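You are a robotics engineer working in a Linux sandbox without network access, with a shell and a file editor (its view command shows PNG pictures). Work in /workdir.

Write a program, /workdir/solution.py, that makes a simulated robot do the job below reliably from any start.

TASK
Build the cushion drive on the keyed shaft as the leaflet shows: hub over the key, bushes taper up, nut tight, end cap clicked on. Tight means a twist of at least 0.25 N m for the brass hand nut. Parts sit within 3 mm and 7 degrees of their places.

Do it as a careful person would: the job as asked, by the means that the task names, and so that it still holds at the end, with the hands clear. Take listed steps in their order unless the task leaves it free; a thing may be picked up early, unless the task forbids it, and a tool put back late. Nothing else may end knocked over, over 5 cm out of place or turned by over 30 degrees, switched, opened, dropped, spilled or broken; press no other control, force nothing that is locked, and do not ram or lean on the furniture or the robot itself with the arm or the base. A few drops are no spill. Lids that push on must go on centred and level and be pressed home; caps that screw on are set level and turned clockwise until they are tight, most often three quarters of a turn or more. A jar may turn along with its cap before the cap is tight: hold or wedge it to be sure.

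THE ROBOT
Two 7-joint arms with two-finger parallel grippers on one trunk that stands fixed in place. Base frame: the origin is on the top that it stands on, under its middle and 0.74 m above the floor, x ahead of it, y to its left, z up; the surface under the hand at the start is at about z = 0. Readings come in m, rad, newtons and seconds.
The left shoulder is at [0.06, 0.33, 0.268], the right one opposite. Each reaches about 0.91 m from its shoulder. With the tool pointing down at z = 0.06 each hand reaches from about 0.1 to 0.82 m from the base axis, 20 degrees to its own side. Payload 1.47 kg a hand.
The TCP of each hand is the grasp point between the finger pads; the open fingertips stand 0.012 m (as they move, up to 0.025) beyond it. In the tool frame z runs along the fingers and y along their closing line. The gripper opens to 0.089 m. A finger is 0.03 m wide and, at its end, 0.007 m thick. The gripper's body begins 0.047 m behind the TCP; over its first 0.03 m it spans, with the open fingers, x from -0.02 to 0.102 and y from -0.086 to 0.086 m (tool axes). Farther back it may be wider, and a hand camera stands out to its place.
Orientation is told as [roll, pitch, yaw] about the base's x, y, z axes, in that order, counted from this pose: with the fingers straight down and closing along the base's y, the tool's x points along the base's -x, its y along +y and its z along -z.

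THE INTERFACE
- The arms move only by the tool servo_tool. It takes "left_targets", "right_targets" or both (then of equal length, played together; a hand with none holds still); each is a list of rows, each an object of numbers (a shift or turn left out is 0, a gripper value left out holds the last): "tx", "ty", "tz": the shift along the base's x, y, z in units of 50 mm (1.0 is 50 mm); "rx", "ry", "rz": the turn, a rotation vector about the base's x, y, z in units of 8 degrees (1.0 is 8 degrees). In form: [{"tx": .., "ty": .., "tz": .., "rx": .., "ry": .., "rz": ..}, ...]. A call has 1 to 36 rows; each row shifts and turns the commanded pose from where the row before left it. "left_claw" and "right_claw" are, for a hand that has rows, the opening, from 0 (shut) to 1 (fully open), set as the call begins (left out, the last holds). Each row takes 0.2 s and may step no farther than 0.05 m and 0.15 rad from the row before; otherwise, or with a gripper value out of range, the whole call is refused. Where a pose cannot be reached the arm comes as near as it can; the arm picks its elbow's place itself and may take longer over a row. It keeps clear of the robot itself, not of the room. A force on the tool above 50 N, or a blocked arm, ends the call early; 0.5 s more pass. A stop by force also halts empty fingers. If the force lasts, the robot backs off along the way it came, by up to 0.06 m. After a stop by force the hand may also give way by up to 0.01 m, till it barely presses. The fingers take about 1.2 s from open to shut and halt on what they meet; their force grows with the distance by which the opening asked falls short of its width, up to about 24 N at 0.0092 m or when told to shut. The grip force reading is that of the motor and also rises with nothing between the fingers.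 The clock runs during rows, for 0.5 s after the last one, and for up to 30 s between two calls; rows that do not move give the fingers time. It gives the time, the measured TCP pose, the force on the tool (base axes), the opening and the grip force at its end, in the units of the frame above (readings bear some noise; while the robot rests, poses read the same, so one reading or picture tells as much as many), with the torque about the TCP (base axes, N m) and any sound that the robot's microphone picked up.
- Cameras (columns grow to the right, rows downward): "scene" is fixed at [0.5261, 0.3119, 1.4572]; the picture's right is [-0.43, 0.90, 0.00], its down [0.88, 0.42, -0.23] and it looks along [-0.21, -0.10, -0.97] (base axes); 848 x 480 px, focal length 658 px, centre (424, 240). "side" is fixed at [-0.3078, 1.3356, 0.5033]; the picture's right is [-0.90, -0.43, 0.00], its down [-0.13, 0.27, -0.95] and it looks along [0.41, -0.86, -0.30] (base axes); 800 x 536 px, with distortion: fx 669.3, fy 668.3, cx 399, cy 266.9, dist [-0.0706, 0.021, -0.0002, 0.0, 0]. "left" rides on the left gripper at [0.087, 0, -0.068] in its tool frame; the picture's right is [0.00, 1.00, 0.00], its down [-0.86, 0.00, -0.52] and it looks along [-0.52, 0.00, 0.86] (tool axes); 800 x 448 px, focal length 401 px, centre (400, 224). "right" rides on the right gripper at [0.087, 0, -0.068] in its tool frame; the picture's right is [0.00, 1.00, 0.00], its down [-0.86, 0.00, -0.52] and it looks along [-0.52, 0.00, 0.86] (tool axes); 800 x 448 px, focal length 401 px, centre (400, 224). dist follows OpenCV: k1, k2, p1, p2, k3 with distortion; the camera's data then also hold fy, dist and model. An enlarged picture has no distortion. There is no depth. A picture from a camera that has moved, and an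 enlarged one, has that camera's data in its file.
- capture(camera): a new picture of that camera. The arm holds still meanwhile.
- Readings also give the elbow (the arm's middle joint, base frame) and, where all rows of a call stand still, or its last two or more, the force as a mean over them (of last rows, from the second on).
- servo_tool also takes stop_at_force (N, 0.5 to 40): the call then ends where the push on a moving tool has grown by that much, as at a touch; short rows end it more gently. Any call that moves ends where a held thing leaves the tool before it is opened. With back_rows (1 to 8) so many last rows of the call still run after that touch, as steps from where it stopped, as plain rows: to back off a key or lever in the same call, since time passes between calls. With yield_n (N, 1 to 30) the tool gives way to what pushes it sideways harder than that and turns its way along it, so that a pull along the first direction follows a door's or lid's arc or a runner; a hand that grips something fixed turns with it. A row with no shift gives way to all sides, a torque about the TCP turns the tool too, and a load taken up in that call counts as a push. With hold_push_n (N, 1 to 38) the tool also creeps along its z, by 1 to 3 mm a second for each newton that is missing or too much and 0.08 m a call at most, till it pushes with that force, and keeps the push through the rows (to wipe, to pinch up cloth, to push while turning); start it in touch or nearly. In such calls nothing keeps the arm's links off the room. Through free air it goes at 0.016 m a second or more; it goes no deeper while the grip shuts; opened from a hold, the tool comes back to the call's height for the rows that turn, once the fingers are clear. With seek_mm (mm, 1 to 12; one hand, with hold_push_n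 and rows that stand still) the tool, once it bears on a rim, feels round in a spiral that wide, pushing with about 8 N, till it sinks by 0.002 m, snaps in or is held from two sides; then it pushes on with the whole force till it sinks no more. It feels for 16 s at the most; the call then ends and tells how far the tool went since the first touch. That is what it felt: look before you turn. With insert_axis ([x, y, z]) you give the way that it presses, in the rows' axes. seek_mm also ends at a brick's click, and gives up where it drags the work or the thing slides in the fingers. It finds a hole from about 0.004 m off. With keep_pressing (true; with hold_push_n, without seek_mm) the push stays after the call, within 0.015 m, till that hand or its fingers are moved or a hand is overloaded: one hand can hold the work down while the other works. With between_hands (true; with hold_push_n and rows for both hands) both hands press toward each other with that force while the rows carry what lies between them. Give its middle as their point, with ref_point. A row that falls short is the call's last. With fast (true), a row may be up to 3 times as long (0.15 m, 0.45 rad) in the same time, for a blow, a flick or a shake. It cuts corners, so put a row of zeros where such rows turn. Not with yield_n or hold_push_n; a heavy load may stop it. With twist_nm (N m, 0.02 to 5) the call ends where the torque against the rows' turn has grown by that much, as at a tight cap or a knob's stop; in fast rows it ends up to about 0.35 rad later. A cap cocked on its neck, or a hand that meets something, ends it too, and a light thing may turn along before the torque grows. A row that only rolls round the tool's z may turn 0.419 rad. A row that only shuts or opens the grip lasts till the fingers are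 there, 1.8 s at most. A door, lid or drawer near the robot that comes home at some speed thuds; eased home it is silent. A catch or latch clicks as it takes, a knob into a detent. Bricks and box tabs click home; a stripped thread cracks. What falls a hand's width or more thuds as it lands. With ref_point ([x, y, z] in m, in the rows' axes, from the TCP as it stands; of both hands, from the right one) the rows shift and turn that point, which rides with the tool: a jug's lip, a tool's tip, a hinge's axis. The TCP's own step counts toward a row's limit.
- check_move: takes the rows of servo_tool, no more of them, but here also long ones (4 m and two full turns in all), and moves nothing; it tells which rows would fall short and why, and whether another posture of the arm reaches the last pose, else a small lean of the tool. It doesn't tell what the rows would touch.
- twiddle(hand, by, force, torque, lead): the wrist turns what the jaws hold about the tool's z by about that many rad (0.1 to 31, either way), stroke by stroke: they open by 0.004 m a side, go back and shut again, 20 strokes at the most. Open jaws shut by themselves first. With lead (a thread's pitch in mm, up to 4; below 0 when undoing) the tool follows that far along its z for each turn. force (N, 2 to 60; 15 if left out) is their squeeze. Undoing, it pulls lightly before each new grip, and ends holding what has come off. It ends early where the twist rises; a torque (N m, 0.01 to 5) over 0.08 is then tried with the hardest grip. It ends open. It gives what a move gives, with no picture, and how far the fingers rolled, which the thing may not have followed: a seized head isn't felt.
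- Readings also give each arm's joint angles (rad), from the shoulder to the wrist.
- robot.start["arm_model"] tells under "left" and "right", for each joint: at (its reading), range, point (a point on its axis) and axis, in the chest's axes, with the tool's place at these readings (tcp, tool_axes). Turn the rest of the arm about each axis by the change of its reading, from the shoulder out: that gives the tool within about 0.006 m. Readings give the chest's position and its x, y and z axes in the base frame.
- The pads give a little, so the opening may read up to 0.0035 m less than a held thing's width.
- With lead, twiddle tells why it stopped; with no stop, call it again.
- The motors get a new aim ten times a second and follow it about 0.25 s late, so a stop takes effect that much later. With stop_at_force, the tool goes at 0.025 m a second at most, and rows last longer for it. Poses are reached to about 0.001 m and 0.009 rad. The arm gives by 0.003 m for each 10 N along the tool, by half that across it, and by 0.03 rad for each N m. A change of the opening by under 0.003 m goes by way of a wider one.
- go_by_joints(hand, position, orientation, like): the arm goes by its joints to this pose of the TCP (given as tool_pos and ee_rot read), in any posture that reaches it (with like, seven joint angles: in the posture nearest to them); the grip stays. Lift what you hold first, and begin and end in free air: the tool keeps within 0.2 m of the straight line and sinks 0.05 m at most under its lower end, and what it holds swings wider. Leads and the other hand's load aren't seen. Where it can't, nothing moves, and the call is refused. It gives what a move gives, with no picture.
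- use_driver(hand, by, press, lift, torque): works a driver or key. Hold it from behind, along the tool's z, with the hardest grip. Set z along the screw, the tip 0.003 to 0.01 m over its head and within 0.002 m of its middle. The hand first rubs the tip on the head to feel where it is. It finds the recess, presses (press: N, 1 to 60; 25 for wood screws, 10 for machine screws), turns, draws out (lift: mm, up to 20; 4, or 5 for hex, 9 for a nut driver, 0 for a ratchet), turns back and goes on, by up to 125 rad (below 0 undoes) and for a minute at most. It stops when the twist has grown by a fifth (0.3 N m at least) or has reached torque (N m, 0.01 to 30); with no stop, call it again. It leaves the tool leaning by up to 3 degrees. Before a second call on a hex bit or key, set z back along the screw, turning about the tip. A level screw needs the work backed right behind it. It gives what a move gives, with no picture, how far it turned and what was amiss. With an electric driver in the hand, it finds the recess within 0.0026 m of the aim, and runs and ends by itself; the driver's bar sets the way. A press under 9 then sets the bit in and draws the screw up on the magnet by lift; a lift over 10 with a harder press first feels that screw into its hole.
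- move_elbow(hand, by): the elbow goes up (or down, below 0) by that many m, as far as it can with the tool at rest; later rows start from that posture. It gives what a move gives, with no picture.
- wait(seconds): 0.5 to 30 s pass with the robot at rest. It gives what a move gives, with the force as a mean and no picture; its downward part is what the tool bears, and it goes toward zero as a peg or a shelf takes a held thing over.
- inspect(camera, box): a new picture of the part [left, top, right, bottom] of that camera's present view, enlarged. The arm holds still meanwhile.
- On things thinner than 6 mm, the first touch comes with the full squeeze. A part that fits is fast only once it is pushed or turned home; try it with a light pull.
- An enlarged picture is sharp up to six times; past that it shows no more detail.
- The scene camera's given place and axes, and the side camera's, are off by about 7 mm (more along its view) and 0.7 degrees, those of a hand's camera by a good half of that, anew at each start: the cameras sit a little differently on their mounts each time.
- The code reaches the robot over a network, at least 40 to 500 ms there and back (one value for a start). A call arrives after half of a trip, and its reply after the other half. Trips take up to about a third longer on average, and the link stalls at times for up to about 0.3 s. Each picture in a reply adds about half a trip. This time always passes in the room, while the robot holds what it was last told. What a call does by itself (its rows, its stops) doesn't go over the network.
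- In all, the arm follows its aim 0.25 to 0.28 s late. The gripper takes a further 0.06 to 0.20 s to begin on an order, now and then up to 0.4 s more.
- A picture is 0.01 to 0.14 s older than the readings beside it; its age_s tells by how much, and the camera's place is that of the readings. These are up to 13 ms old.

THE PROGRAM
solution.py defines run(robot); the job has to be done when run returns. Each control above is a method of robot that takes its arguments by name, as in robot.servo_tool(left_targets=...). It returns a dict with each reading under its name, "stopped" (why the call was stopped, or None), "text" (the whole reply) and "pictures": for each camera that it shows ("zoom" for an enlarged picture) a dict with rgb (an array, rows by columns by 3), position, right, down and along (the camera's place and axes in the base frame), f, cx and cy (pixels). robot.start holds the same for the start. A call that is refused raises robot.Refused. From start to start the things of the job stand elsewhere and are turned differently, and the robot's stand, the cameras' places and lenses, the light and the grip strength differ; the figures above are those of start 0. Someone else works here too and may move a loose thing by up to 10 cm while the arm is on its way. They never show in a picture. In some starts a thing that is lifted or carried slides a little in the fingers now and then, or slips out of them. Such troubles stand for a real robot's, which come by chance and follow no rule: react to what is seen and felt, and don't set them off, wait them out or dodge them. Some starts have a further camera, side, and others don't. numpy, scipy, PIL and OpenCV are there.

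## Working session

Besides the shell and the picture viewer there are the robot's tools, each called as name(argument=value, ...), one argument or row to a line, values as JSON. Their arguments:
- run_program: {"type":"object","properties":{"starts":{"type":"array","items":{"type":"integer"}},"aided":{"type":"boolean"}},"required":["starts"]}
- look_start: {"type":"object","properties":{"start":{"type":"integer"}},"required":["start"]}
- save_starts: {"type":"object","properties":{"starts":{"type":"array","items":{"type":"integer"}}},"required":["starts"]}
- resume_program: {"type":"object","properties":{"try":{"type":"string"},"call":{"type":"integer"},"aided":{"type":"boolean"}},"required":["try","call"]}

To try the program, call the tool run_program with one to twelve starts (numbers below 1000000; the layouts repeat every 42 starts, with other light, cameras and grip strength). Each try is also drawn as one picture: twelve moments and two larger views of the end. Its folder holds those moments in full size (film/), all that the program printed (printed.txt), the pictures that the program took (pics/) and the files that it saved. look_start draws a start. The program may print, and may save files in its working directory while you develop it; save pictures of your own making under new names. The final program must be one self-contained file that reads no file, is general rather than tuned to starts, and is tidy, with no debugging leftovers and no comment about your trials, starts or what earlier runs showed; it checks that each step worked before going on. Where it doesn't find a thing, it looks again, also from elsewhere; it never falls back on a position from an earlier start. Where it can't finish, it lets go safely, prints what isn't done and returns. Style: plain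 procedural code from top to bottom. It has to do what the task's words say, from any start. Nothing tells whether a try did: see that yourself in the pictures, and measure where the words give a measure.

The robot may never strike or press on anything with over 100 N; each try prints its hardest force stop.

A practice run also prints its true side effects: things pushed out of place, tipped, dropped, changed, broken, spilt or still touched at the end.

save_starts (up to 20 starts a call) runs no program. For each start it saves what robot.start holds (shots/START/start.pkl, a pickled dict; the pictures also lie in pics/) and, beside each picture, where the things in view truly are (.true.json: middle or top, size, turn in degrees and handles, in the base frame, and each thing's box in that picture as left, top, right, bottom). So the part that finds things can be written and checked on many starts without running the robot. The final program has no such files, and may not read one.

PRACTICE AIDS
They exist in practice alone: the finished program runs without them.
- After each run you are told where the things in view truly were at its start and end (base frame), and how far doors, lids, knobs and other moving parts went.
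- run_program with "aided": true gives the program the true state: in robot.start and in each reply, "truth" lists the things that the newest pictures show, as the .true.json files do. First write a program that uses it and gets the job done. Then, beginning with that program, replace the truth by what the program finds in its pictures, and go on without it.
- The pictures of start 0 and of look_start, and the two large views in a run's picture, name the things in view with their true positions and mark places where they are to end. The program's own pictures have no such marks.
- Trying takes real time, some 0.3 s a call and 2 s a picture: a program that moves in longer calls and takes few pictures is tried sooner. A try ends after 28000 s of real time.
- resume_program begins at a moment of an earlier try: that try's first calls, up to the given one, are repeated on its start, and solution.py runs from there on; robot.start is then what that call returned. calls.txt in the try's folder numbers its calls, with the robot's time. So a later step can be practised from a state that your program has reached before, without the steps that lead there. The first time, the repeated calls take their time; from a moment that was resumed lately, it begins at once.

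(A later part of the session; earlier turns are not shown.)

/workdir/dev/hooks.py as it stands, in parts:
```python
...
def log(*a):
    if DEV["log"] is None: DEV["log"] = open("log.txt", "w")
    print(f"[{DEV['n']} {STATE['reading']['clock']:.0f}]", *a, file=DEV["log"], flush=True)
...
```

run_program(
  starts=[42,53,62,73,49,68],
  aided=true,
)

```text
start 42: the program ran to its end; ended at 1064 s after 595 calls; force stops 0; side effects: none; picture: runs/017_start42/film.png
truly, at the start (base frame, m): small steel hub middle [0.107, 0.191, 0.023], turned -137.0 degrees; drive pin middle [0.414, 0.071, 0.018], turned 148.0 degrees; red rubber bush middle [0.369, 0.349, 0.011], turned 19.0 degrees; drive pin middle [0.504, 0.329, 0.018], turned -37.0 degrees; red rubber bush middle [0.376, 0.015, 0.011], turned 22.0 degrees; drive pin middle [0.355, 0.5, 0.018], turned 110.0 degrees; red rubber bush middle [0.474, 0.075, 0.011], turned 148.0 degrees; drive pin middle [0.096, 0.41, 0.018], turned -54.0 degrees; red rubber bush middle [0.19, 0.081, 0.011], turned 65.0 degrees; drive pin middle [0.23, 0.557, 0.018], turned -100.0 degrees; red rubber bush middle [0.292, 0.304, 0.011], turned 107.0 degrees; drive pin middle [0.518, 0.184, 0.018], turned -168.0 degrees; red rubber bush middle [0.352, -0.177, 0.011], turned -124.0 degrees; bronze bearing sleeve middle [0.396, 0.6, 0.019], turned 110.0 degrees; blue pulley middle [0.219, -0.032, 0.016], turned 13.0 degrees; thick steel washer middle [0.136, -0.204, 0.004], turned 18.0 degrees
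truly, at the end (base frame, m): small steel hub middle [0.3, 0.15, 0.051], turned -88.0 degrees; drive pin middle [0.302, 0.108, 0.046], turned 139.0 degrees; red rubber bush middle [0.263, 0.17, 0.051], turned 13.0 degrees; drive pin middle [0.265, 0.128, 0.046], turned -79.0 degrees; red rubber bush middle [0.337, 0.131, 0.051], turned 36.0 degrees; drive pin middle [0.337, 0.131, 0.046], turned 51.0 degrees; red rubber bush middle [0.336, 0.173, 0.051], turned 149.0 degrees; drive pin middle [0.336, 0.173, 0.046], turned -149.0 degrees; red rubber bush middle [0.265, 0.128, 0.051], turned 50.0 degrees; drive pin middle [0.263, 0.17, 0.046], turned -110.0 degrees; red rubber bush middle [0.298, 0.192, 0.051], turned 84.0 degrees; drive pin middle [0.299, 0.192, 0.046], turned -5.0 degrees; red rubber bush middle [0.302, 0.109, 0.051], turned -91.0 degrees; bronze bearing sleeve middle [0.3, 0.15, 0.055], turned 41.0 degrees; blue pulley middle [0.3, 0.15, 0.057], turned 33.0 degrees; thick steel washer middle [0.3, 0.15, 0.079], turned 139.0 degrees
Not done: nut, cap; the shaft is out of reach.
snapped False 1064 s, real 1198

start 53: the program ran to its end; ended at 1481 s after 660 calls; force stops 0; side effects: none; picture: runs/017_start53/film.png
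truly, at the start (base frame, m): small steel hub middle [0.514, 0.297, 0.023], turned 171.0 degrees; drive pin middle [0.106, 0.11, 0.018], turned 143.0 degrees; red rubber bush middle [0.35, 0.138, 0.011], turned -130.0 degrees; drive pin middle [0.377, 0.356, 0.018], turned 20.0 degrees; red rubber bush middle [0.371, 0.078, 0.011], turned 78.0 degrees; drive pin middle [0.376, -0.017, 0.018], turned -64.0 degrees; red rubber bush middle [0.508, -0.208, 0.011], turned -104.0 degrees; drive pin middle [0.381, 0.019, 0.014], turned -83.0 degrees; red rubber bush middle [0.198, 0.046, 0.011], turned -29.0 degrees; drive pin middle [0.473, 0.039, 0.018], turned 98.0 degrees; red rubber bush middle [0.213, 0.092, 0.011], turned 92.0 degrees; drive pin middle [0.163, -0.055, 0.018], turned 125.0 degrees; red rubber bush middle [0.449, -0.394, 0.011], turned 52.0 degrees; bronze bearing sleeve middle [0.291, 0.294, 0.019], turned -121.0 degrees; blue pulley middle [0.407, -0.214, 0.016], turned 6.0 degrees; thick steel washer middle [0.312, -0.485, 0.004], turned 117.0 degrees
truly, at the end (base frame, m): small steel hub middle [0.3, -0.05, 0.051], turned -90.0 degrees; drive pin middle [0.299, -0.008, 0.046], turned 111.0 degrees; red rubber bush middle [0.264, -0.072, 0.051], turned -158.0 degrees; drive pin middle [0.301, -0.092, 0.046], turned -44.0 degrees; red rubber bush middle [0.263, -0.03, 0.051], turned 74.0 degrees; drive pin middle [0.337, -0.071, 0.046], turned -56.0 degrees; red rubber bush middle [0.336, -0.029, 0.051], turned -75.0 degrees; drive pin middle [0.264, -0.072, 0.046], turned -123.0 degrees; red rubber bush middle [0.337, -0.07, 0.051], turned -29.0 degrees; drive pin middle [0.263, -0.03, 0.046], turned -67.0 degrees; red rubber bush middle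 [0.301, -0.092, 0.051], turned 93.0 degrees; drive pin middle [0.336, -0.029, 0.046], turned 102.0 degrees; red rubber bush middle [0.299, -0.008, 0.051], turned 118.0 degrees; bronze bearing sleeve middle [0.3, -0.05, 0.055], turned -144.0 degrees; blue pulley middle [0.3, -0.051, 0.057], turned 31.0 degrees; thick steel washer middle [0.3, -0.05, 0.078], turned -120.0 degrees
Not done: nut, cap; the nut did not come tight.
snapped False 1481 s, real 1732

start 62: the program ran to its end; ended at 993 s after 545 calls; force stops 0; side effects: none; picture: runs/017_start62/film.png
truly, at the start (base frame, m): small steel hub middle [0.112, 0.197, 0.023], turned 77.0 degrees; drive pin middle [0.092, 0.401, 0.018], turned 178.0 degrees; red rubber bush middle [0.334, -0.075, 0.011], turned -6.0 degrees; drive pin middle [0.203, 0.361, 0.018], turned 121.0 degrees; red rubber bush middle [0.349, 0.008, 0.011], turned 85.0 degrees; drive pin middle [0.272, 0.554, 0.018], turned -62.0 degrees; red rubber bush middle [0.158, -0.181, 0.011], turned -89.0 degrees; drive pin middle [0.451, 0.283, 0.018], turned 29.0 degrees; red rubber bush middle [0.383, 0.139, 0.011], turned 173.0 degrees; drive pin middle [0.128, 0.007, 0.018], turned 161.0 degrees; red rubber bush middle [0.364, -0.132, 0.011], turned 75.0 degrees; drive pin middle [0.36, 0.372, 0.025], turned 142.0 degrees; red rubber bush middle [0.416, 0.23, 0.011], turned -180.0 degrees; bronze bearing sleeve middle [0.114, 0.585, 0.019], turned 99.0 degrees; blue pulley middle [0.232, -0.043, 0.016], turned 177.0 degrees; thick steel washer middle [0.253, -0.268, 0.004], turned -108.0 degrees
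truly, at the end (base frame, m): small steel hub middle [0.25, 0.1, 0.051], turned -90.0 degrees; drive pin middle [0.286, 0.121, 0.046], turned 78.0 degrees; red rubber bush middle [0.213, 0.079, 0.051], turned -6.0 degrees; drive pin middle [0.286, 0.079, 0.046], turned 63.0 degrees; red rubber bush middle [0.286, 0.121, 0.051], turned 87.0 degrees; drive pin middle [0.213, 0.079, 0.046], turned -169.0 degrees; red rubber bush middle [0.213, 0.121, 0.051], turned -9.0 degrees; drive pin middle [0.214, 0.121, 0.046], turned -27.0 degrees; red rubber bush middle [0.249, 0.058, 0.051], turned 127.0 degrees; drive pin middle [0.25, 0.142, 0.046], turned -169.0 degrees; red rubber bush middle [0.25, 0.142, 0.051], turned 116.0 degrees; drive pin middle [0.249, 0.058, 0.046], turned 74.0 degrees; red rubber bush middle [0.286, 0.079, 0.051], turned 148.0 degrees; bronze bearing sleeve middle [0.249, 0.1, 0.055], turned -24.0 degrees; blue pulley middle [0.249, 0.1, 0.057], turned -150.0 degrees; thick steel washer middle [0.25, 0.1, 0.078], turned -66.0 degrees
The nut is tight: 0.46 N m.
The drive is built.
snapped True 993 s, real 1165

start 73: the program ran to its end; ended at 895 s after 507 calls; force stops 0; side effects: none; picture: runs/017_start73/film.png
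truly, at the start (base frame, m): small steel hub middle [0.326, 0.134, 0.023], turned -178.0 degrees; drive pin middle [0.527, 0.325, 0.018], turned 56.0 degrees; red rubber bush middle [0.466, 0.058, 0.011], turned 71.0 degrees; drive pin middle [0.393, -0.034, 0.008], turned -81.0 degrees; red rubber bush middle [0.385, -0.155, 0.011], turned -106.0 degrees; drive pin middle [0.26, 0.276, 0.018], turned 62.0 degrees; red rubber bush middle [0.486, -0.218, 0.011], turned -167.0 degrees; drive pin middle [0.207, -0.126, 0.018], turned 111.0 degrees; red rubber bush middle [0.447, 0.227, 0.011], turned 107.0 degrees; drive pin middle [0.45, -0.041, 0.008], turned 25.0 degrees; red rubber bush middle [0.15, -0.386, 0.011], turned 31.0 degrees; drive pin middle [0.223, 0.082, 0.018], turned 43.0 degrees; red rubber bush middle [0.362, -0.222, 0.011], turned -95.0 degrees; bronze bearing sleeve middle [0.185, 0.286, 0.019], turned -163.0 degrees; blue pulley middle [0.078, -0.173, 0.016], turned 11.0 degrees; thick steel washer middle [0.394, -0.45, 0.004], turned 157.0 degrees
truly, at the end (base frame, m): small steel hub middle [0.3, -0.05, 0.051], turned -90.0 degrees; drive pin middle [0.336, -0.071, 0.046], turned -4.0 degrees; red rubber bush middle [0.466, 0.058, 0.011], turned 71.0 degrees; drive pin middle [0.3, -0.092, 0.046], turned 152.0 degrees; red rubber bush middle [0.385, -0.155, 0.011], turned -106.0 degrees; drive pin middle [0.264, -0.029, 0.046], turned 11.0 degrees; red rubber bush middle [0.486, -0.218, 0.011], turned -167.0 degrees; drive pin middle [0.337, -0.029, 0.046], turned 101.0 degrees; red rubber bush middle [0.447, 0.227, 0.011], turned 107.0 degrees; drive pin middle [0.461, -0.141, 0.008], turned -92.0 degrees; red rubber bush middle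 [0.15, -0.386, 0.011], turned 31.0 degrees; drive pin middle [0.3, -0.008, 0.046], turned 25.0 degrees; red rubber bush middle [0.362, -0.222, 0.011], turned -95.0 degrees; bronze bearing sleeve middle [0.185, 0.286, 0.019], turned -163.0 degrees; blue pulley middle [0.078, -0.173, 0.016], turned 11.0 degrees; thick steel washer middle [0.394, -0.45, 0.004], turned 157.0 degrees
Not done: pin, bush, sleeve, pulley, washer, spacer, nut, cap; a pin could not be fitted.
snapped False 894 s, real 958

start 49: the program ran to its end; ended at 982 s after 673 calls; force stops 0; side effects: none; picture: runs/017_start49/film.png
truly, at the start (base frame, m): small steel hub middle [0.168, 0.044, 0.023], turned 55.0 degrees; drive pin middle [0.49, 0.324, 0.018], turned -56.0 degrees; red rubber bush middle [0.409, -0.041, 0.011], turned 148.0 degrees; drive pin middle [0.499, 0.096, 0.018], turned 38.0 degrees; red rubber bush middle [0.369, 0.176, 0.011], turned -17.0 degrees; drive pin middle [0.345, 0.221, 0.018], turned 161.0 degrees; red rubber bush middle [0.318, -0.384, 0.011], turned -94.0 degrees; drive pin middle [0.268, 0.2, 0.018], turned 78.0 degrees; red rubber bush middle [0.314, 0.08, 0.011], turned -103.0 degrees; drive pin middle [0.47, 0.185, 0.018], turned -45.0 degrees; red rubber bush middle [0.192, -0.225, 0.011], turned 147.0 degrees; drive pin middle [0.307, 0.288, 0.018], turned -96.0 degrees; red rubber bush middle [0.382, -0.368, 0.011], turned -12.0 degrees; bronze bearing sleeve middle [0.318, 0.443, 0.019], turned -48.0 degrees; blue pulley middle [0.314, -0.242, 0.016], turned -61.0 degrees; thick steel washer middle [0.044, -0.143, 0.004], turned -68.0 degrees
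truly, at the end (base frame, m): small steel hub middle [0.3, -0.05, 0.051], turned -90.0 degrees; drive pin middle [0.336, -0.072, 0.046], turned -122.0 degrees; red rubber bush middle [0.264, -0.029, 0.051], turned 169.0 degrees; drive pin middle [0.3, -0.093, 0.046], turned 11.0 degrees; red rubber bush middle [0.3, -0.093, 0.051], turned -79.0 degrees; drive pin middle [0.337, -0.03, 0.046], turned 133.0 degrees; red rubber bush middle [0.337, -0.072, 0.051], turned -38.0 degrees; drive pin middle [0.3, -0.008, 0.046], turned 66.0 degrees; red rubber bush middle [0.401, 0.419, 0.011], turned 45.0 degrees; drive pin middle [0.264, -0.029, 0.046], turned -75.0 degrees; red rubber bush middle [0.337, -0.029, 0.051], turned 134.0 degrees; drive pin middle [0.264, -0.071, 0.046], turned -147.0 degrees; red rubber bush middle [0.3, -0.009, 0.051], turned 54.0 degrees; bronze bearing sleeve middle [0.318, 0.443, 0.019], turned -48.0 degrees; blue pulley middle [0.314, -0.242, 0.016], turned -61.0 degrees; thick steel washer middle [0.044, -0.143, 0.004], turned -68.0 degrees
Not done: bush, sleeve, pulley, washer, spacer, nut, cap; a bush could not be fitted.
snapped False 982 s, real 1143

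start 68: the program ran to its end; ended at 1177 s after 587 calls; force stops 0; side effects: none; picture: runs/017_start68/film.png
truly, at the start (base frame, m): small steel hub middle [0.137, -0.083, 0.023], turned 153.0 degrees; drive pin middle [0.341, 0.102, 0.018], turned -150.0 degrees; red rubber bush middle [0.103, -0.451, 0.011], turned -130.0 degrees; drive pin middle [0.307, -0.119, 0.018], turned 107.0 degrees; red rubber bush middle [0.429, -0.338, 0.011], turned 119.0 degrees; drive pin middle [0.427, 0.14, 0.018], turned -81.0 degrees; red rubber bush middle [0.183, -0.529, 0.011], turned 115.0 degrees; drive pin middle [0.533, -0.076, 0.018], turned -131.0 degrees; red rubber bush middle [0.367, -0.476, 0.011], turned 111.0 degrees; drive pin middle [0.166, -0.194, 0.018], turned 166.0 degrees; red rubber bush middle [0.383, -0.368, 0.011], turned -142.0 degrees; drive pin middle [0.348, -0.044, 0.018], turned -123.0 degrees; red rubber bush middle [0.266, -0.589, 0.011], turned -119.0 degrees; bronze bearing sleeve middle [0.276, 0.117, 0.019], turned -115.0 degrees; blue pulley middle [0.245, -0.416, 0.016], turned -7.0 degrees; thick steel washer middle [0.442, -0.63, 0.004], turned 37.0 degrees
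truly, at the end (base frame, m): small steel hub middle [0.3, -0.25, 0.051], turned -91.0 degrees; drive pin middle [0.299, -0.292, 0.046], turned 161.0 degrees; red rubber bush middle [0.337, -0.23, 0.051], turned -45.0 degrees; drive pin middle [0.336, -0.272, 0.046], turned 80.0 degrees; red rubber bush middle [0.264, -0.27, 0.051], turned 150.0 degrees; drive pin middle [0.264, -0.271, 0.046], turned -130.0 degrees; red rubber bush middle [0.336, -0.272, 0.051], turned -173.0 degrees; drive pin middle [0.264, -0.228, 0.046], turned -132.0 degrees; red rubber bush middle [0.264, -0.229, 0.051], turned 165.0 degrees; drive pin middle [0.337, -0.23, 0.046], turned 125.0 degrees; red rubber bush middle [0.301, -0.208, 0.051], turned -107.0 degrees; drive pin middle [0.301, -0.208, 0.046], turned -138.0 degrees; red rubber bush middle [0.3, -0.292, 0.051], turned -54.0 degrees; bronze bearing sleeve middle [0.301, -0.25, 0.055], turned -161.0 degrees; blue pulley middle [0.301, -0.25, 0.057], turned 29.0 degrees; thick steel washer middle [0.3, -0.25, 0.078], turned 89.0 degrees
The nut is tight: 0.37 N m.
The drive is built.
snapped True 1177 s, real 1455
```

```bash
cd /workdir/dev; cat > odd.py <<'E'
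import sys,re,glob,collections
import numpy as np
run=sys.argv[1]; S=[a for a in sys.argv[2:] if a.isdigit()] or [d.split('start')[1] for d in sorted(glob.glob(f'/workdir/runs/{run}_start*'))]
for s in S:
    st=collections.defaultdict(list); kind=''; out=[]; seeks=collections.Counter()
    for l in open(f'/workdir/runs/{run}_start{s}/log.txt'):
        l=re.sub(r' +',' ',l.rstrip()).replace('[ ','[').replace(' ]',']'); l=re.sub(r'0000000\d*','',l)
        if 'CHECKPOINT' in l: kind=l.split()[-1]
        m=re.search(r' m ([\d.]+)',l); show=False
        for tag,lo in (('<inspect_part',.36),('<measure_held',.22),('<check_seated',.26)):
            if tag in l and m: show|=float(m[1])<lo
        t=re.search(r'true off \[([^\]]*)\]',l)
        if t and abs(np.array(t[1].split(),float)).max()>2.5: show=True
        t=re.search(r'cost ([\d.]+)',l)
        if t and (float(t[1])>5 or 'to drive' not in l): show=True
        if 'seek_mm' in l: seeks[kind]+=1; continue
        if 'first touch' in l or 'fingers rolled' in l and 'twiddle stopped' in l or 'torque grew' in l or 'twist_nm' in l or "'snap'" in l: continue
        if re.search(r'> False|> None|REFUSED|find_again|sightings|fall short|NOTE|heard',l): show=True
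        if 'stopped: ' in l and 'as much as was asked' not in l: show=True
        if 'SHORT' in l and 'stop_at_force' not in l: show=True
        if '-n' in sys.argv and re.search('twiddle|measure_height|tighten',l): show=True
        if show: out.append(kind+' '+re.sub(r' [\d.]+s>','>',l).replace('true off','tr').replace(' tilt',' t')[:170])
    print('==',s,'seeks',dict(seeks)); last=None
    for o in out:
        k=re.sub(r'\[\d+ \d+\]','',o)
        if k!=last: print('  ',o)
        last=k
E
python3 odd.py 017 42 53 62 68 -n
```

```text
== 42 seeks {'hub': 3, 'bush': 2}
   hub [84 172] <insert> False off seat [0.1 -0.1 2.3]
   pin [97 211] move left [0.306 0.146 0.21] SHORT err [-2.4 2.2 -4.] [6. 0. -18.] F [-0.9 0.7 0.6] w 0.0396
   pin [126 250] servo_tool stopped: stopped in row 1 (left hand): the held thing left the tool []
   pin [126 250] move left [0.335 0.13 0.099] SHORT err [-105.3 427.1 -0.2] [1. -4. 1454.] F [0.8 0.4 0.5] w 0.0 {'speed': 0.15}
   pin [137 264] <sightings_on_things> []
   pin [137 264] <find_again> ['pin [354.4 500.1 0.] t 0.0 hd 58 yaw -0.0 m 0.67', 'pin [504.1 328.9 0.] t 0.0 hd 3 yaw -0.0 m 0.60', 'pin [413.6 70.8 0.] t 0.0 hd -110 yaw 0.0 
   pin [147 289] servo_tool stopped: stopped in row 16 (left hand): the held thing left the tool [('heard', 'thud')]
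   pin [147 289] move left [0.306 0.087 0.085] SHORT err [35. 392.2 81.4] [-1534. 1490. -2152.] F [0.8 -2.1 0.4] w 0.0001 {'speed': 0.15}
   pin [158 301] <sightings_on_things> []
   pin [158 301] <find_again> ['pin [354.4 500.1 0.] t 0.0 hd 58 yaw -0.0 m 0.67', 'pin [504.1 328.9 0.] t 0.0 hd 3 yaw -0.0 m 0.60', 'pin [413.6 70.8 0.] t 0.0 hd -110 yaw 0.0 
   pin [158 301] <plan_transfer> None
   pin [158 301] <plan_transfer> pin left cost 3.53 open 0.026 lean 37 pick [0.3327 0.4421 0.0306] to pin [440. 140. 0.] t 0.0 hd 0 yaw -26.6 m 0.00
   pin [262 452] <sightings_on_things> ['pin [407.4 451.2 22.9] t 90.4 hd 9 yaw -124.3 m 0.30None', 'pin [411.5 406. 26.2] t 91.1 hd 90 yaw -88.5 m 0.25None']
   pin [262 452] <find_again> ['pin [440. -160. 0.] t 0.0 hd 0 yaw 24.1 m 0.40', 'pin [460.9 112.7 10.3] t 97.0 hd 51 yaw -129.1 m 0.39']
   pin [262 452] <plan_transfer> None
   pin [262 452] <plan_transfer> pin left cost 0.50 open 0.026 lean 3 pick [0.482 0.1387 0.0301] to pin [454.7 149.7 10.3] t 97.0 hd -147 yaw 33.4 m 0.00
   pulley [486 782] <plan_put> None
   nut [585 916] <measure_height> nut 105.6
   nut [587 984] twiddle {'hand': 'right', 'by': 22, 'torque': 0.35, 'lead': 1.5} None
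   nut [592 992] <measure_height> nut 100.8
   nut [594 1062] twiddle {'hand': 'right', 'by': 22, 'torque': 0.35, 'lead': 1.5} None
== 53 seeks {'pin': 1, 'bush': 6, 'sleeve': 1, 'pulley': 1, 'washer': 1}
   hub [81 187] move left [0.301 -0.05 0.09] SHORT err [-0.9 1.1 -4.3] [6. 2. 0.] F [0.6 -0.7 0.3] w 0.0397 {'width': 0.04}
   hub [82 188] move left [0.3 -0.049 0.16] SHORT err [3.4 0.3 -2.3] [-1. -2. -0.] F [0.7 0.8 0.3] w 0.0397 {'speed': 0.1}
   pin [94 211] move left [0.417 0.019 0.082] SHORT err [-2.6 0.2 -3.4] [2. 1. 1.] F [-0.8 -0.4 -0.1] w 0.0117 {'speed': 0.1}
   pin [101 225] <insert> False off seat [0.9 -0.7 14.1]
   pin [172 338] <measure_held> False shift(tool) [-9.57 0.13 6.99] turn [0. -2.3 0.] pin [348.1 -70.4 47.9] t 2.5 hd 174 yaw 0.5 m 0.33 | tr [-10.4 2.3 7.3] t 0 yaw -64.0
   pin [175 345] <measure_held> True shift(tool) [0.04 -0.1 -0.] turn [-0. -0. -0.] pin [262.2 -31.8 53.7] t 0.5 hd -57 yaw 15.5 m 0.35 | tr [-10.2 -0.1 7.6] t 3 yaw -49.0
   pin [204 391] <sightings_on_things> ['pin [252.8 -29.3 36.3] t 0.7 hd 48 yaw -0.0 m 0.59None', 'pin [245.2 -21.4 14.7] t 2.3 hd 171 yaw 0.0 m 0.34None']
   pin [204 391] <find_again> ['pin [377.3 355.6 -0.] t 0.0 hd -25 yaw -0.0 m 0.61', 'pin [473.2 38.4 -0.] t 0.0 hd -157 yaw -0.0 m 0.51', 'pin [252.8 -29.3 36.3] t 0.7 hd 48 ya
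   pin [204 391] <check_seated> False pin [262. -29.4 38.9] t 12.2 hd -74 yaw 0.7 m 0.19 | tr [-10.1 4. -2.3] t 0 yaw -49.0
   pin [236 468] <measure_held> False shift(tool) [-2.53 0.02 -8.94] turn [-0.1 -30.4 -0.3] pin [252.3 -22.9 66.3] t 30.6 hd -29 yaw 24.9 m 0.15 | tr [2.8 -1.7 -8.6] t 0 yaw 119
   pin [236 468] <plan_put> None
   pin [239 476] <measure_held> True shift(tool) [-1.26 0.19 -0.] turn [-0. 0. -0.1] pin [278.7 80.7 24.5] t 0.4 hd 84 yaw 106.9 m 0.12 | tr [4.3 6.2 -6.3] t 30 yaw -159.0
   pin [252 516] <inspect_part> False pin [280. 80. 0.] t 0.0 hd 0 yaw -48.7 m 0.40 moved [0. 0. 0.] | tr [3. 4. -9.8] t 97 yaw 139.0
   pin [264 539] <sightings_on_things> []
   pin [264 539] <find_again> ['pin [377.3 355.6 -0.] t 0.0 hd -25 yaw -0.0 m 0.61', 'pin [291.8 98.8 10.3] t 97.0 hd -120 yaw 59.8 m 0.37']
   pin [264 539] <plan_transfer> pin right cost 6.38 open 0.026 lean 47 pick [0.2745 0.0691 0.0303] to drive
   bush [310 643] move left [0.298 -0.09 0.21] SHORT err [-4.3 0.2 0.] [3. 1. -0.] F [-0.3 1.1 -0.7] w 0.0176
   bush [426 834] move right [0.336 -0.026 0.21] SHORT err [-2.7 2.2 2.4] [2. -2. 1.] F [0. -0.2 0.1] w 0.028
   bush [490 978] move right [0.336 -0.07 0.156] SHORT err [3.6 -2.6 -1.1] [2. -4. -2.] F [-0.5 0.3 0.3] w 0.022 {'speed': 0.1}
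   washer [542 1076] <insert> False off seat [-1.6 3.3 24.2]
   washer [544 1082] move right [0.3 -0.049 0.164] SHORT err [1.7 -4.1 1.1] [-3. 3. -2.] F [0.5 0.4 -1.4] w 0.052 {'speed': 0.15}
   washer [556 1119] move right [0.298 -0.048 0.171] SHORT err [-3.6 -1. -4.2] [-3. 10. -14.] F [0.1 0.1 -0.2] w 0.0586 {'speed': 0.1}
   nut [608 1204] <measure_height> nut 105.8
   nut [610 1274] twiddle {'hand': 'left', 'by': 22, 'torque': 0.35, 'lead': 1.5} None
   nut [615 1282] <measure_height> nut 102.0
   nut [617 1352] twiddle {'hand': 'left', 'by': 22, 'torque': 0.35, 'lead': 1.5} None
   nut [622 1360] <measure_height> nut 97.0
   nut [624 1380] twiddle {'hand': 'left', 'by': 22, 'torque': 0.35, 'lead': 1.5} the twist at the wrist rose to the torque asked for
   nut [632 1391] <measure_height> nut 97.0
   nut [634 1410] twiddle {'hand': 'left', 'by': 22, 'torque': 0.35, 'lead': 1.5} the twist at the wrist rose to the torque asked for
   nut [642 1420] <measure_height> nut 96.6
   nut [644 1439] twiddle {'hand': 'left', 'by': 22, 'torque': 0.35, 'lead': 1.5} the twist at the wrist rose to the torque asked for
   nut [652 1450] <measure_height> nut 96.8
   nut [654 1469] twiddle {'hand': 'left', 'by': 22, 'torque': 0.35, 'lead': 1.5} the twist at the wrist rose to the torque asked for
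   nut [658 1476] move left [0.3 -0.05 0.21] SHORT err [3.3 2.9 0.4] [-1. -2. 0.] F [0.8 0.5 -0.6] w 0.054
== 62 seeks {'pin': 1, 'bush': 3, 'spacer': 1, 'nut': 1}
   pin [143 241] <measure_held> True shift(tool) [-0.23 0.09 -0.] turn [-0. 0. -0.] pin [251.3 56. 53.3] t 0.3 hd -143 yaw -68.2 m 0.21 | tr [-0.2 1. 1.] t 1 yaw 74.0
   pin [186 297] servo_tool stopped: stopped in row 3 (left hand): the held thing left the tool []
   pin [186 297] move left [0.13 0.009 0.21] SHORT err [-0.3 -2.3 -81.9] [-13. -5. -3.] F [0.6 -0.1 1.6] w 0.0
   pin [196 309] <find_again> ['pin [450.9 283. 0.] t 0.0 hd -104 yaw -0.0 m 0.60', 'pin [128.2 6.4 -0.] t 0.0 hd -93 yaw -0.0 m 0.69']
   nut [498 778] <measure_height> nut 105.6
   nut [500 847] twiddle {'hand': 'right', 'by': 22, 'torque': 0.35, 'lead': 1.5} None
   nut [505 854] <measure_height> nut 100.8
   nut [507 922] twiddle {'hand': 'right', 'by': 22, 'torque': 0.35, 'lead': 1.5} None
   nut [512 929] <measure_height> nut 96.8
   nut [514 947] twiddle {'hand': 'right', 'by': 22, 'torque': 0.35, 'lead': 1.5} the twist at the wrist rose to the torque asked for
   nut [522 957] <measure_height> nut 96.2
   nut [522 957] <tighten_nut> 0.46
== 68 seeks {'hub': 1, 'pin': 2, 'bush': 4, 'cap': 2}
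   pin [191 334] move right [0.264 -0.23 0.147] SHORT err [-3.7 -2. -2.6] [1. 6. 7.] F [0.2 0.8 0.1] w 0.0176 {'speed': 0.1}
   pin [206 361] servo_tool stopped: [('left hand out of reach, approached as far as the arm can', 'row 22 (row 22: the arm would meet the other arm; short by 0.007 m and 0.017 
   pin [206 361] move left [0.263 -0.27 0.098] SHORT err [24.6 21.4 88.4] [-2. 1. 50.] F [0. 0.5 -0.5] w 0.0121 {'speed': 0.15}
   pin [207 362] servo_tool stopped: [('left hand out of reach, approached as far as the arm can', 'row 2 (row 2: the arm would meet the other arm; short by 0.006 m and 0.07 rad
   pin [207 362] move left [0.263 -0.27 0.098] SHORT err [24.2 21.1 88.5] [-4. -0. -473.] F [0.3 0.8 -0.7] w 0.0121 {'speed': 0.15}
   pin [208 363] servo_tool stopped: [('left hand out of reach, approached as far as the arm can', 'row 2 (row 2: the arm would meet the other arm; short by 0.002 m and 0.122 ra
   pin [208 363] move left [0.262 -0.271 0.098] SHORT err [25.7 21.7 88.4] [-2. -5. -2822.] F [0.6 0.1 -0.2] w 0.0121 {'speed': 0.15}
   pin [209 365] servo_tool stopped: [('left hand out of reach, approached as far as the arm can', 'row 2 (row 2: the arm would meet the other arm; short by 0.002 m and 0.122 ra
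   pin [209 365] move left [0.262 -0.271 0.098] SHORT err [25.6 22.2 88.4] [1. 5. 2938.] F [1.1 0.5 -0.4] w 0.0121 {'speed': 0.15}
   pin [210 366] servo_tool stopped: [('left hand out of reach, approached as far as the arm can', 'row 2 (row 2: the arm would meet the other arm; short by 0.001 m and 0.122 ra
   pin [210 366] move left [0.262 -0.271 0.098] SHORT err [25.3 22.5 88.4] [-0. 5. 2414.] F [0. 0.5 0.1] w 0.0121 {'speed': 0.15}
   bush [288 522] move right [0.334 -0.269 0.21] SHORT err [-3.6 0.9 -1.9] [1. 3. 11.] F [0.1 0.2 0.3] w 0.0279
   nut [498 845] <measure_height> nut 107.2
   nut [500 916] twiddle {'hand': 'right', 'by': 22, 'torque': 0.35, 'lead': 1.5} None
   nut [505 924] <measure_height> nut 102.8
   nut [507 1002] twiddle {'hand': 'right', 'by': 22, 'torque': 0.35, 'lead': 1.5} the twist at the wrist rose to the torque asked for
   nut [515 1013] <measure_height> nut 97.6
   nut [517 1030] twiddle {'hand': 'right', 'by': 22, 'torque': 0.35, 'lead': 1.5} the twist at the wrist rose to the torque asked for
   nut [525 1038] <measure_height> nut 97.6
   nut [527 1055] twiddle {'hand': 'right', 'by': 22, 'torque': 0.35, 'lead': 1.5} the twist at the wrist rose to the torque asked for
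   nut [535 1064] <measure_height> nut 97.8
   nut [537 1081] twiddle {'hand': 'right', 'by': 22, 'torque': 0.35, 'lead': 1.5} the twist at the wrist rose to the torque asked for
   nut [545 1090] <measure_height> nut 97.4
   nut [547 1107] twiddle {'hand': 'right', 'by': 22, 'torque': 0.35, 'lead': 1.5} the twist at the wrist rose to the torque asked for
   nut [555 1115] <measure_height> nut 97.2
   nut [555 1115] <tighten_nut> 0.37
   cap [581 1165] <measure_height> cap 120.6
```

```bash
cd /workdir; ls; ls dev dev/src; wc -l dev/src/*.py
```

```text
dev
pics
runs
shots
solution.py
start0
dev:
base.py
build.sh
cal0.py
col.py
dims.py
dv.py
fixd.py
hooks.py
kin.py
lay.png
lg.sh
lint.py
m0.png
m1.png
m2.png
m_left0.npy
mkres.py
mont.py
odd.py
p_cap1.py
p_first.py
p_none.py
p_nut1.py
p_nut2.py
p_probe.py
p_survey.py
sol.py
src
src_013
t.png
t1.png
tcal.py
tcham.py
tcover.py
tdbg.py
tfix.py
tgrip.py
theld.py
theld2.py
theld3.py
theld4.py
tins.py
tnut0.py
tnut1.py
tparts.py
tplan.py
tplan2.py
tprobe.py
tprobe2.py
tprobe3.py
truth.py
tseat.py
tseat2.py
tshow.py
tsp.py
unw2.py
unwrap.py
vm.py

dev/src:
10_shapes.py
20_vision.py
30_find.py
40_arm.py
50_plan.py
60_job.py
70_handle.py
  208 dev/src/10_shapes.py
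  141 dev/src/20_vision.py
  342 dev/src/30_find.py
  235 dev/src/40_arm.py
  171 dev/src/50_plan.py
  145 dev/src/60_job.py
  360 dev/src/70_handle.py
 1602 total
```

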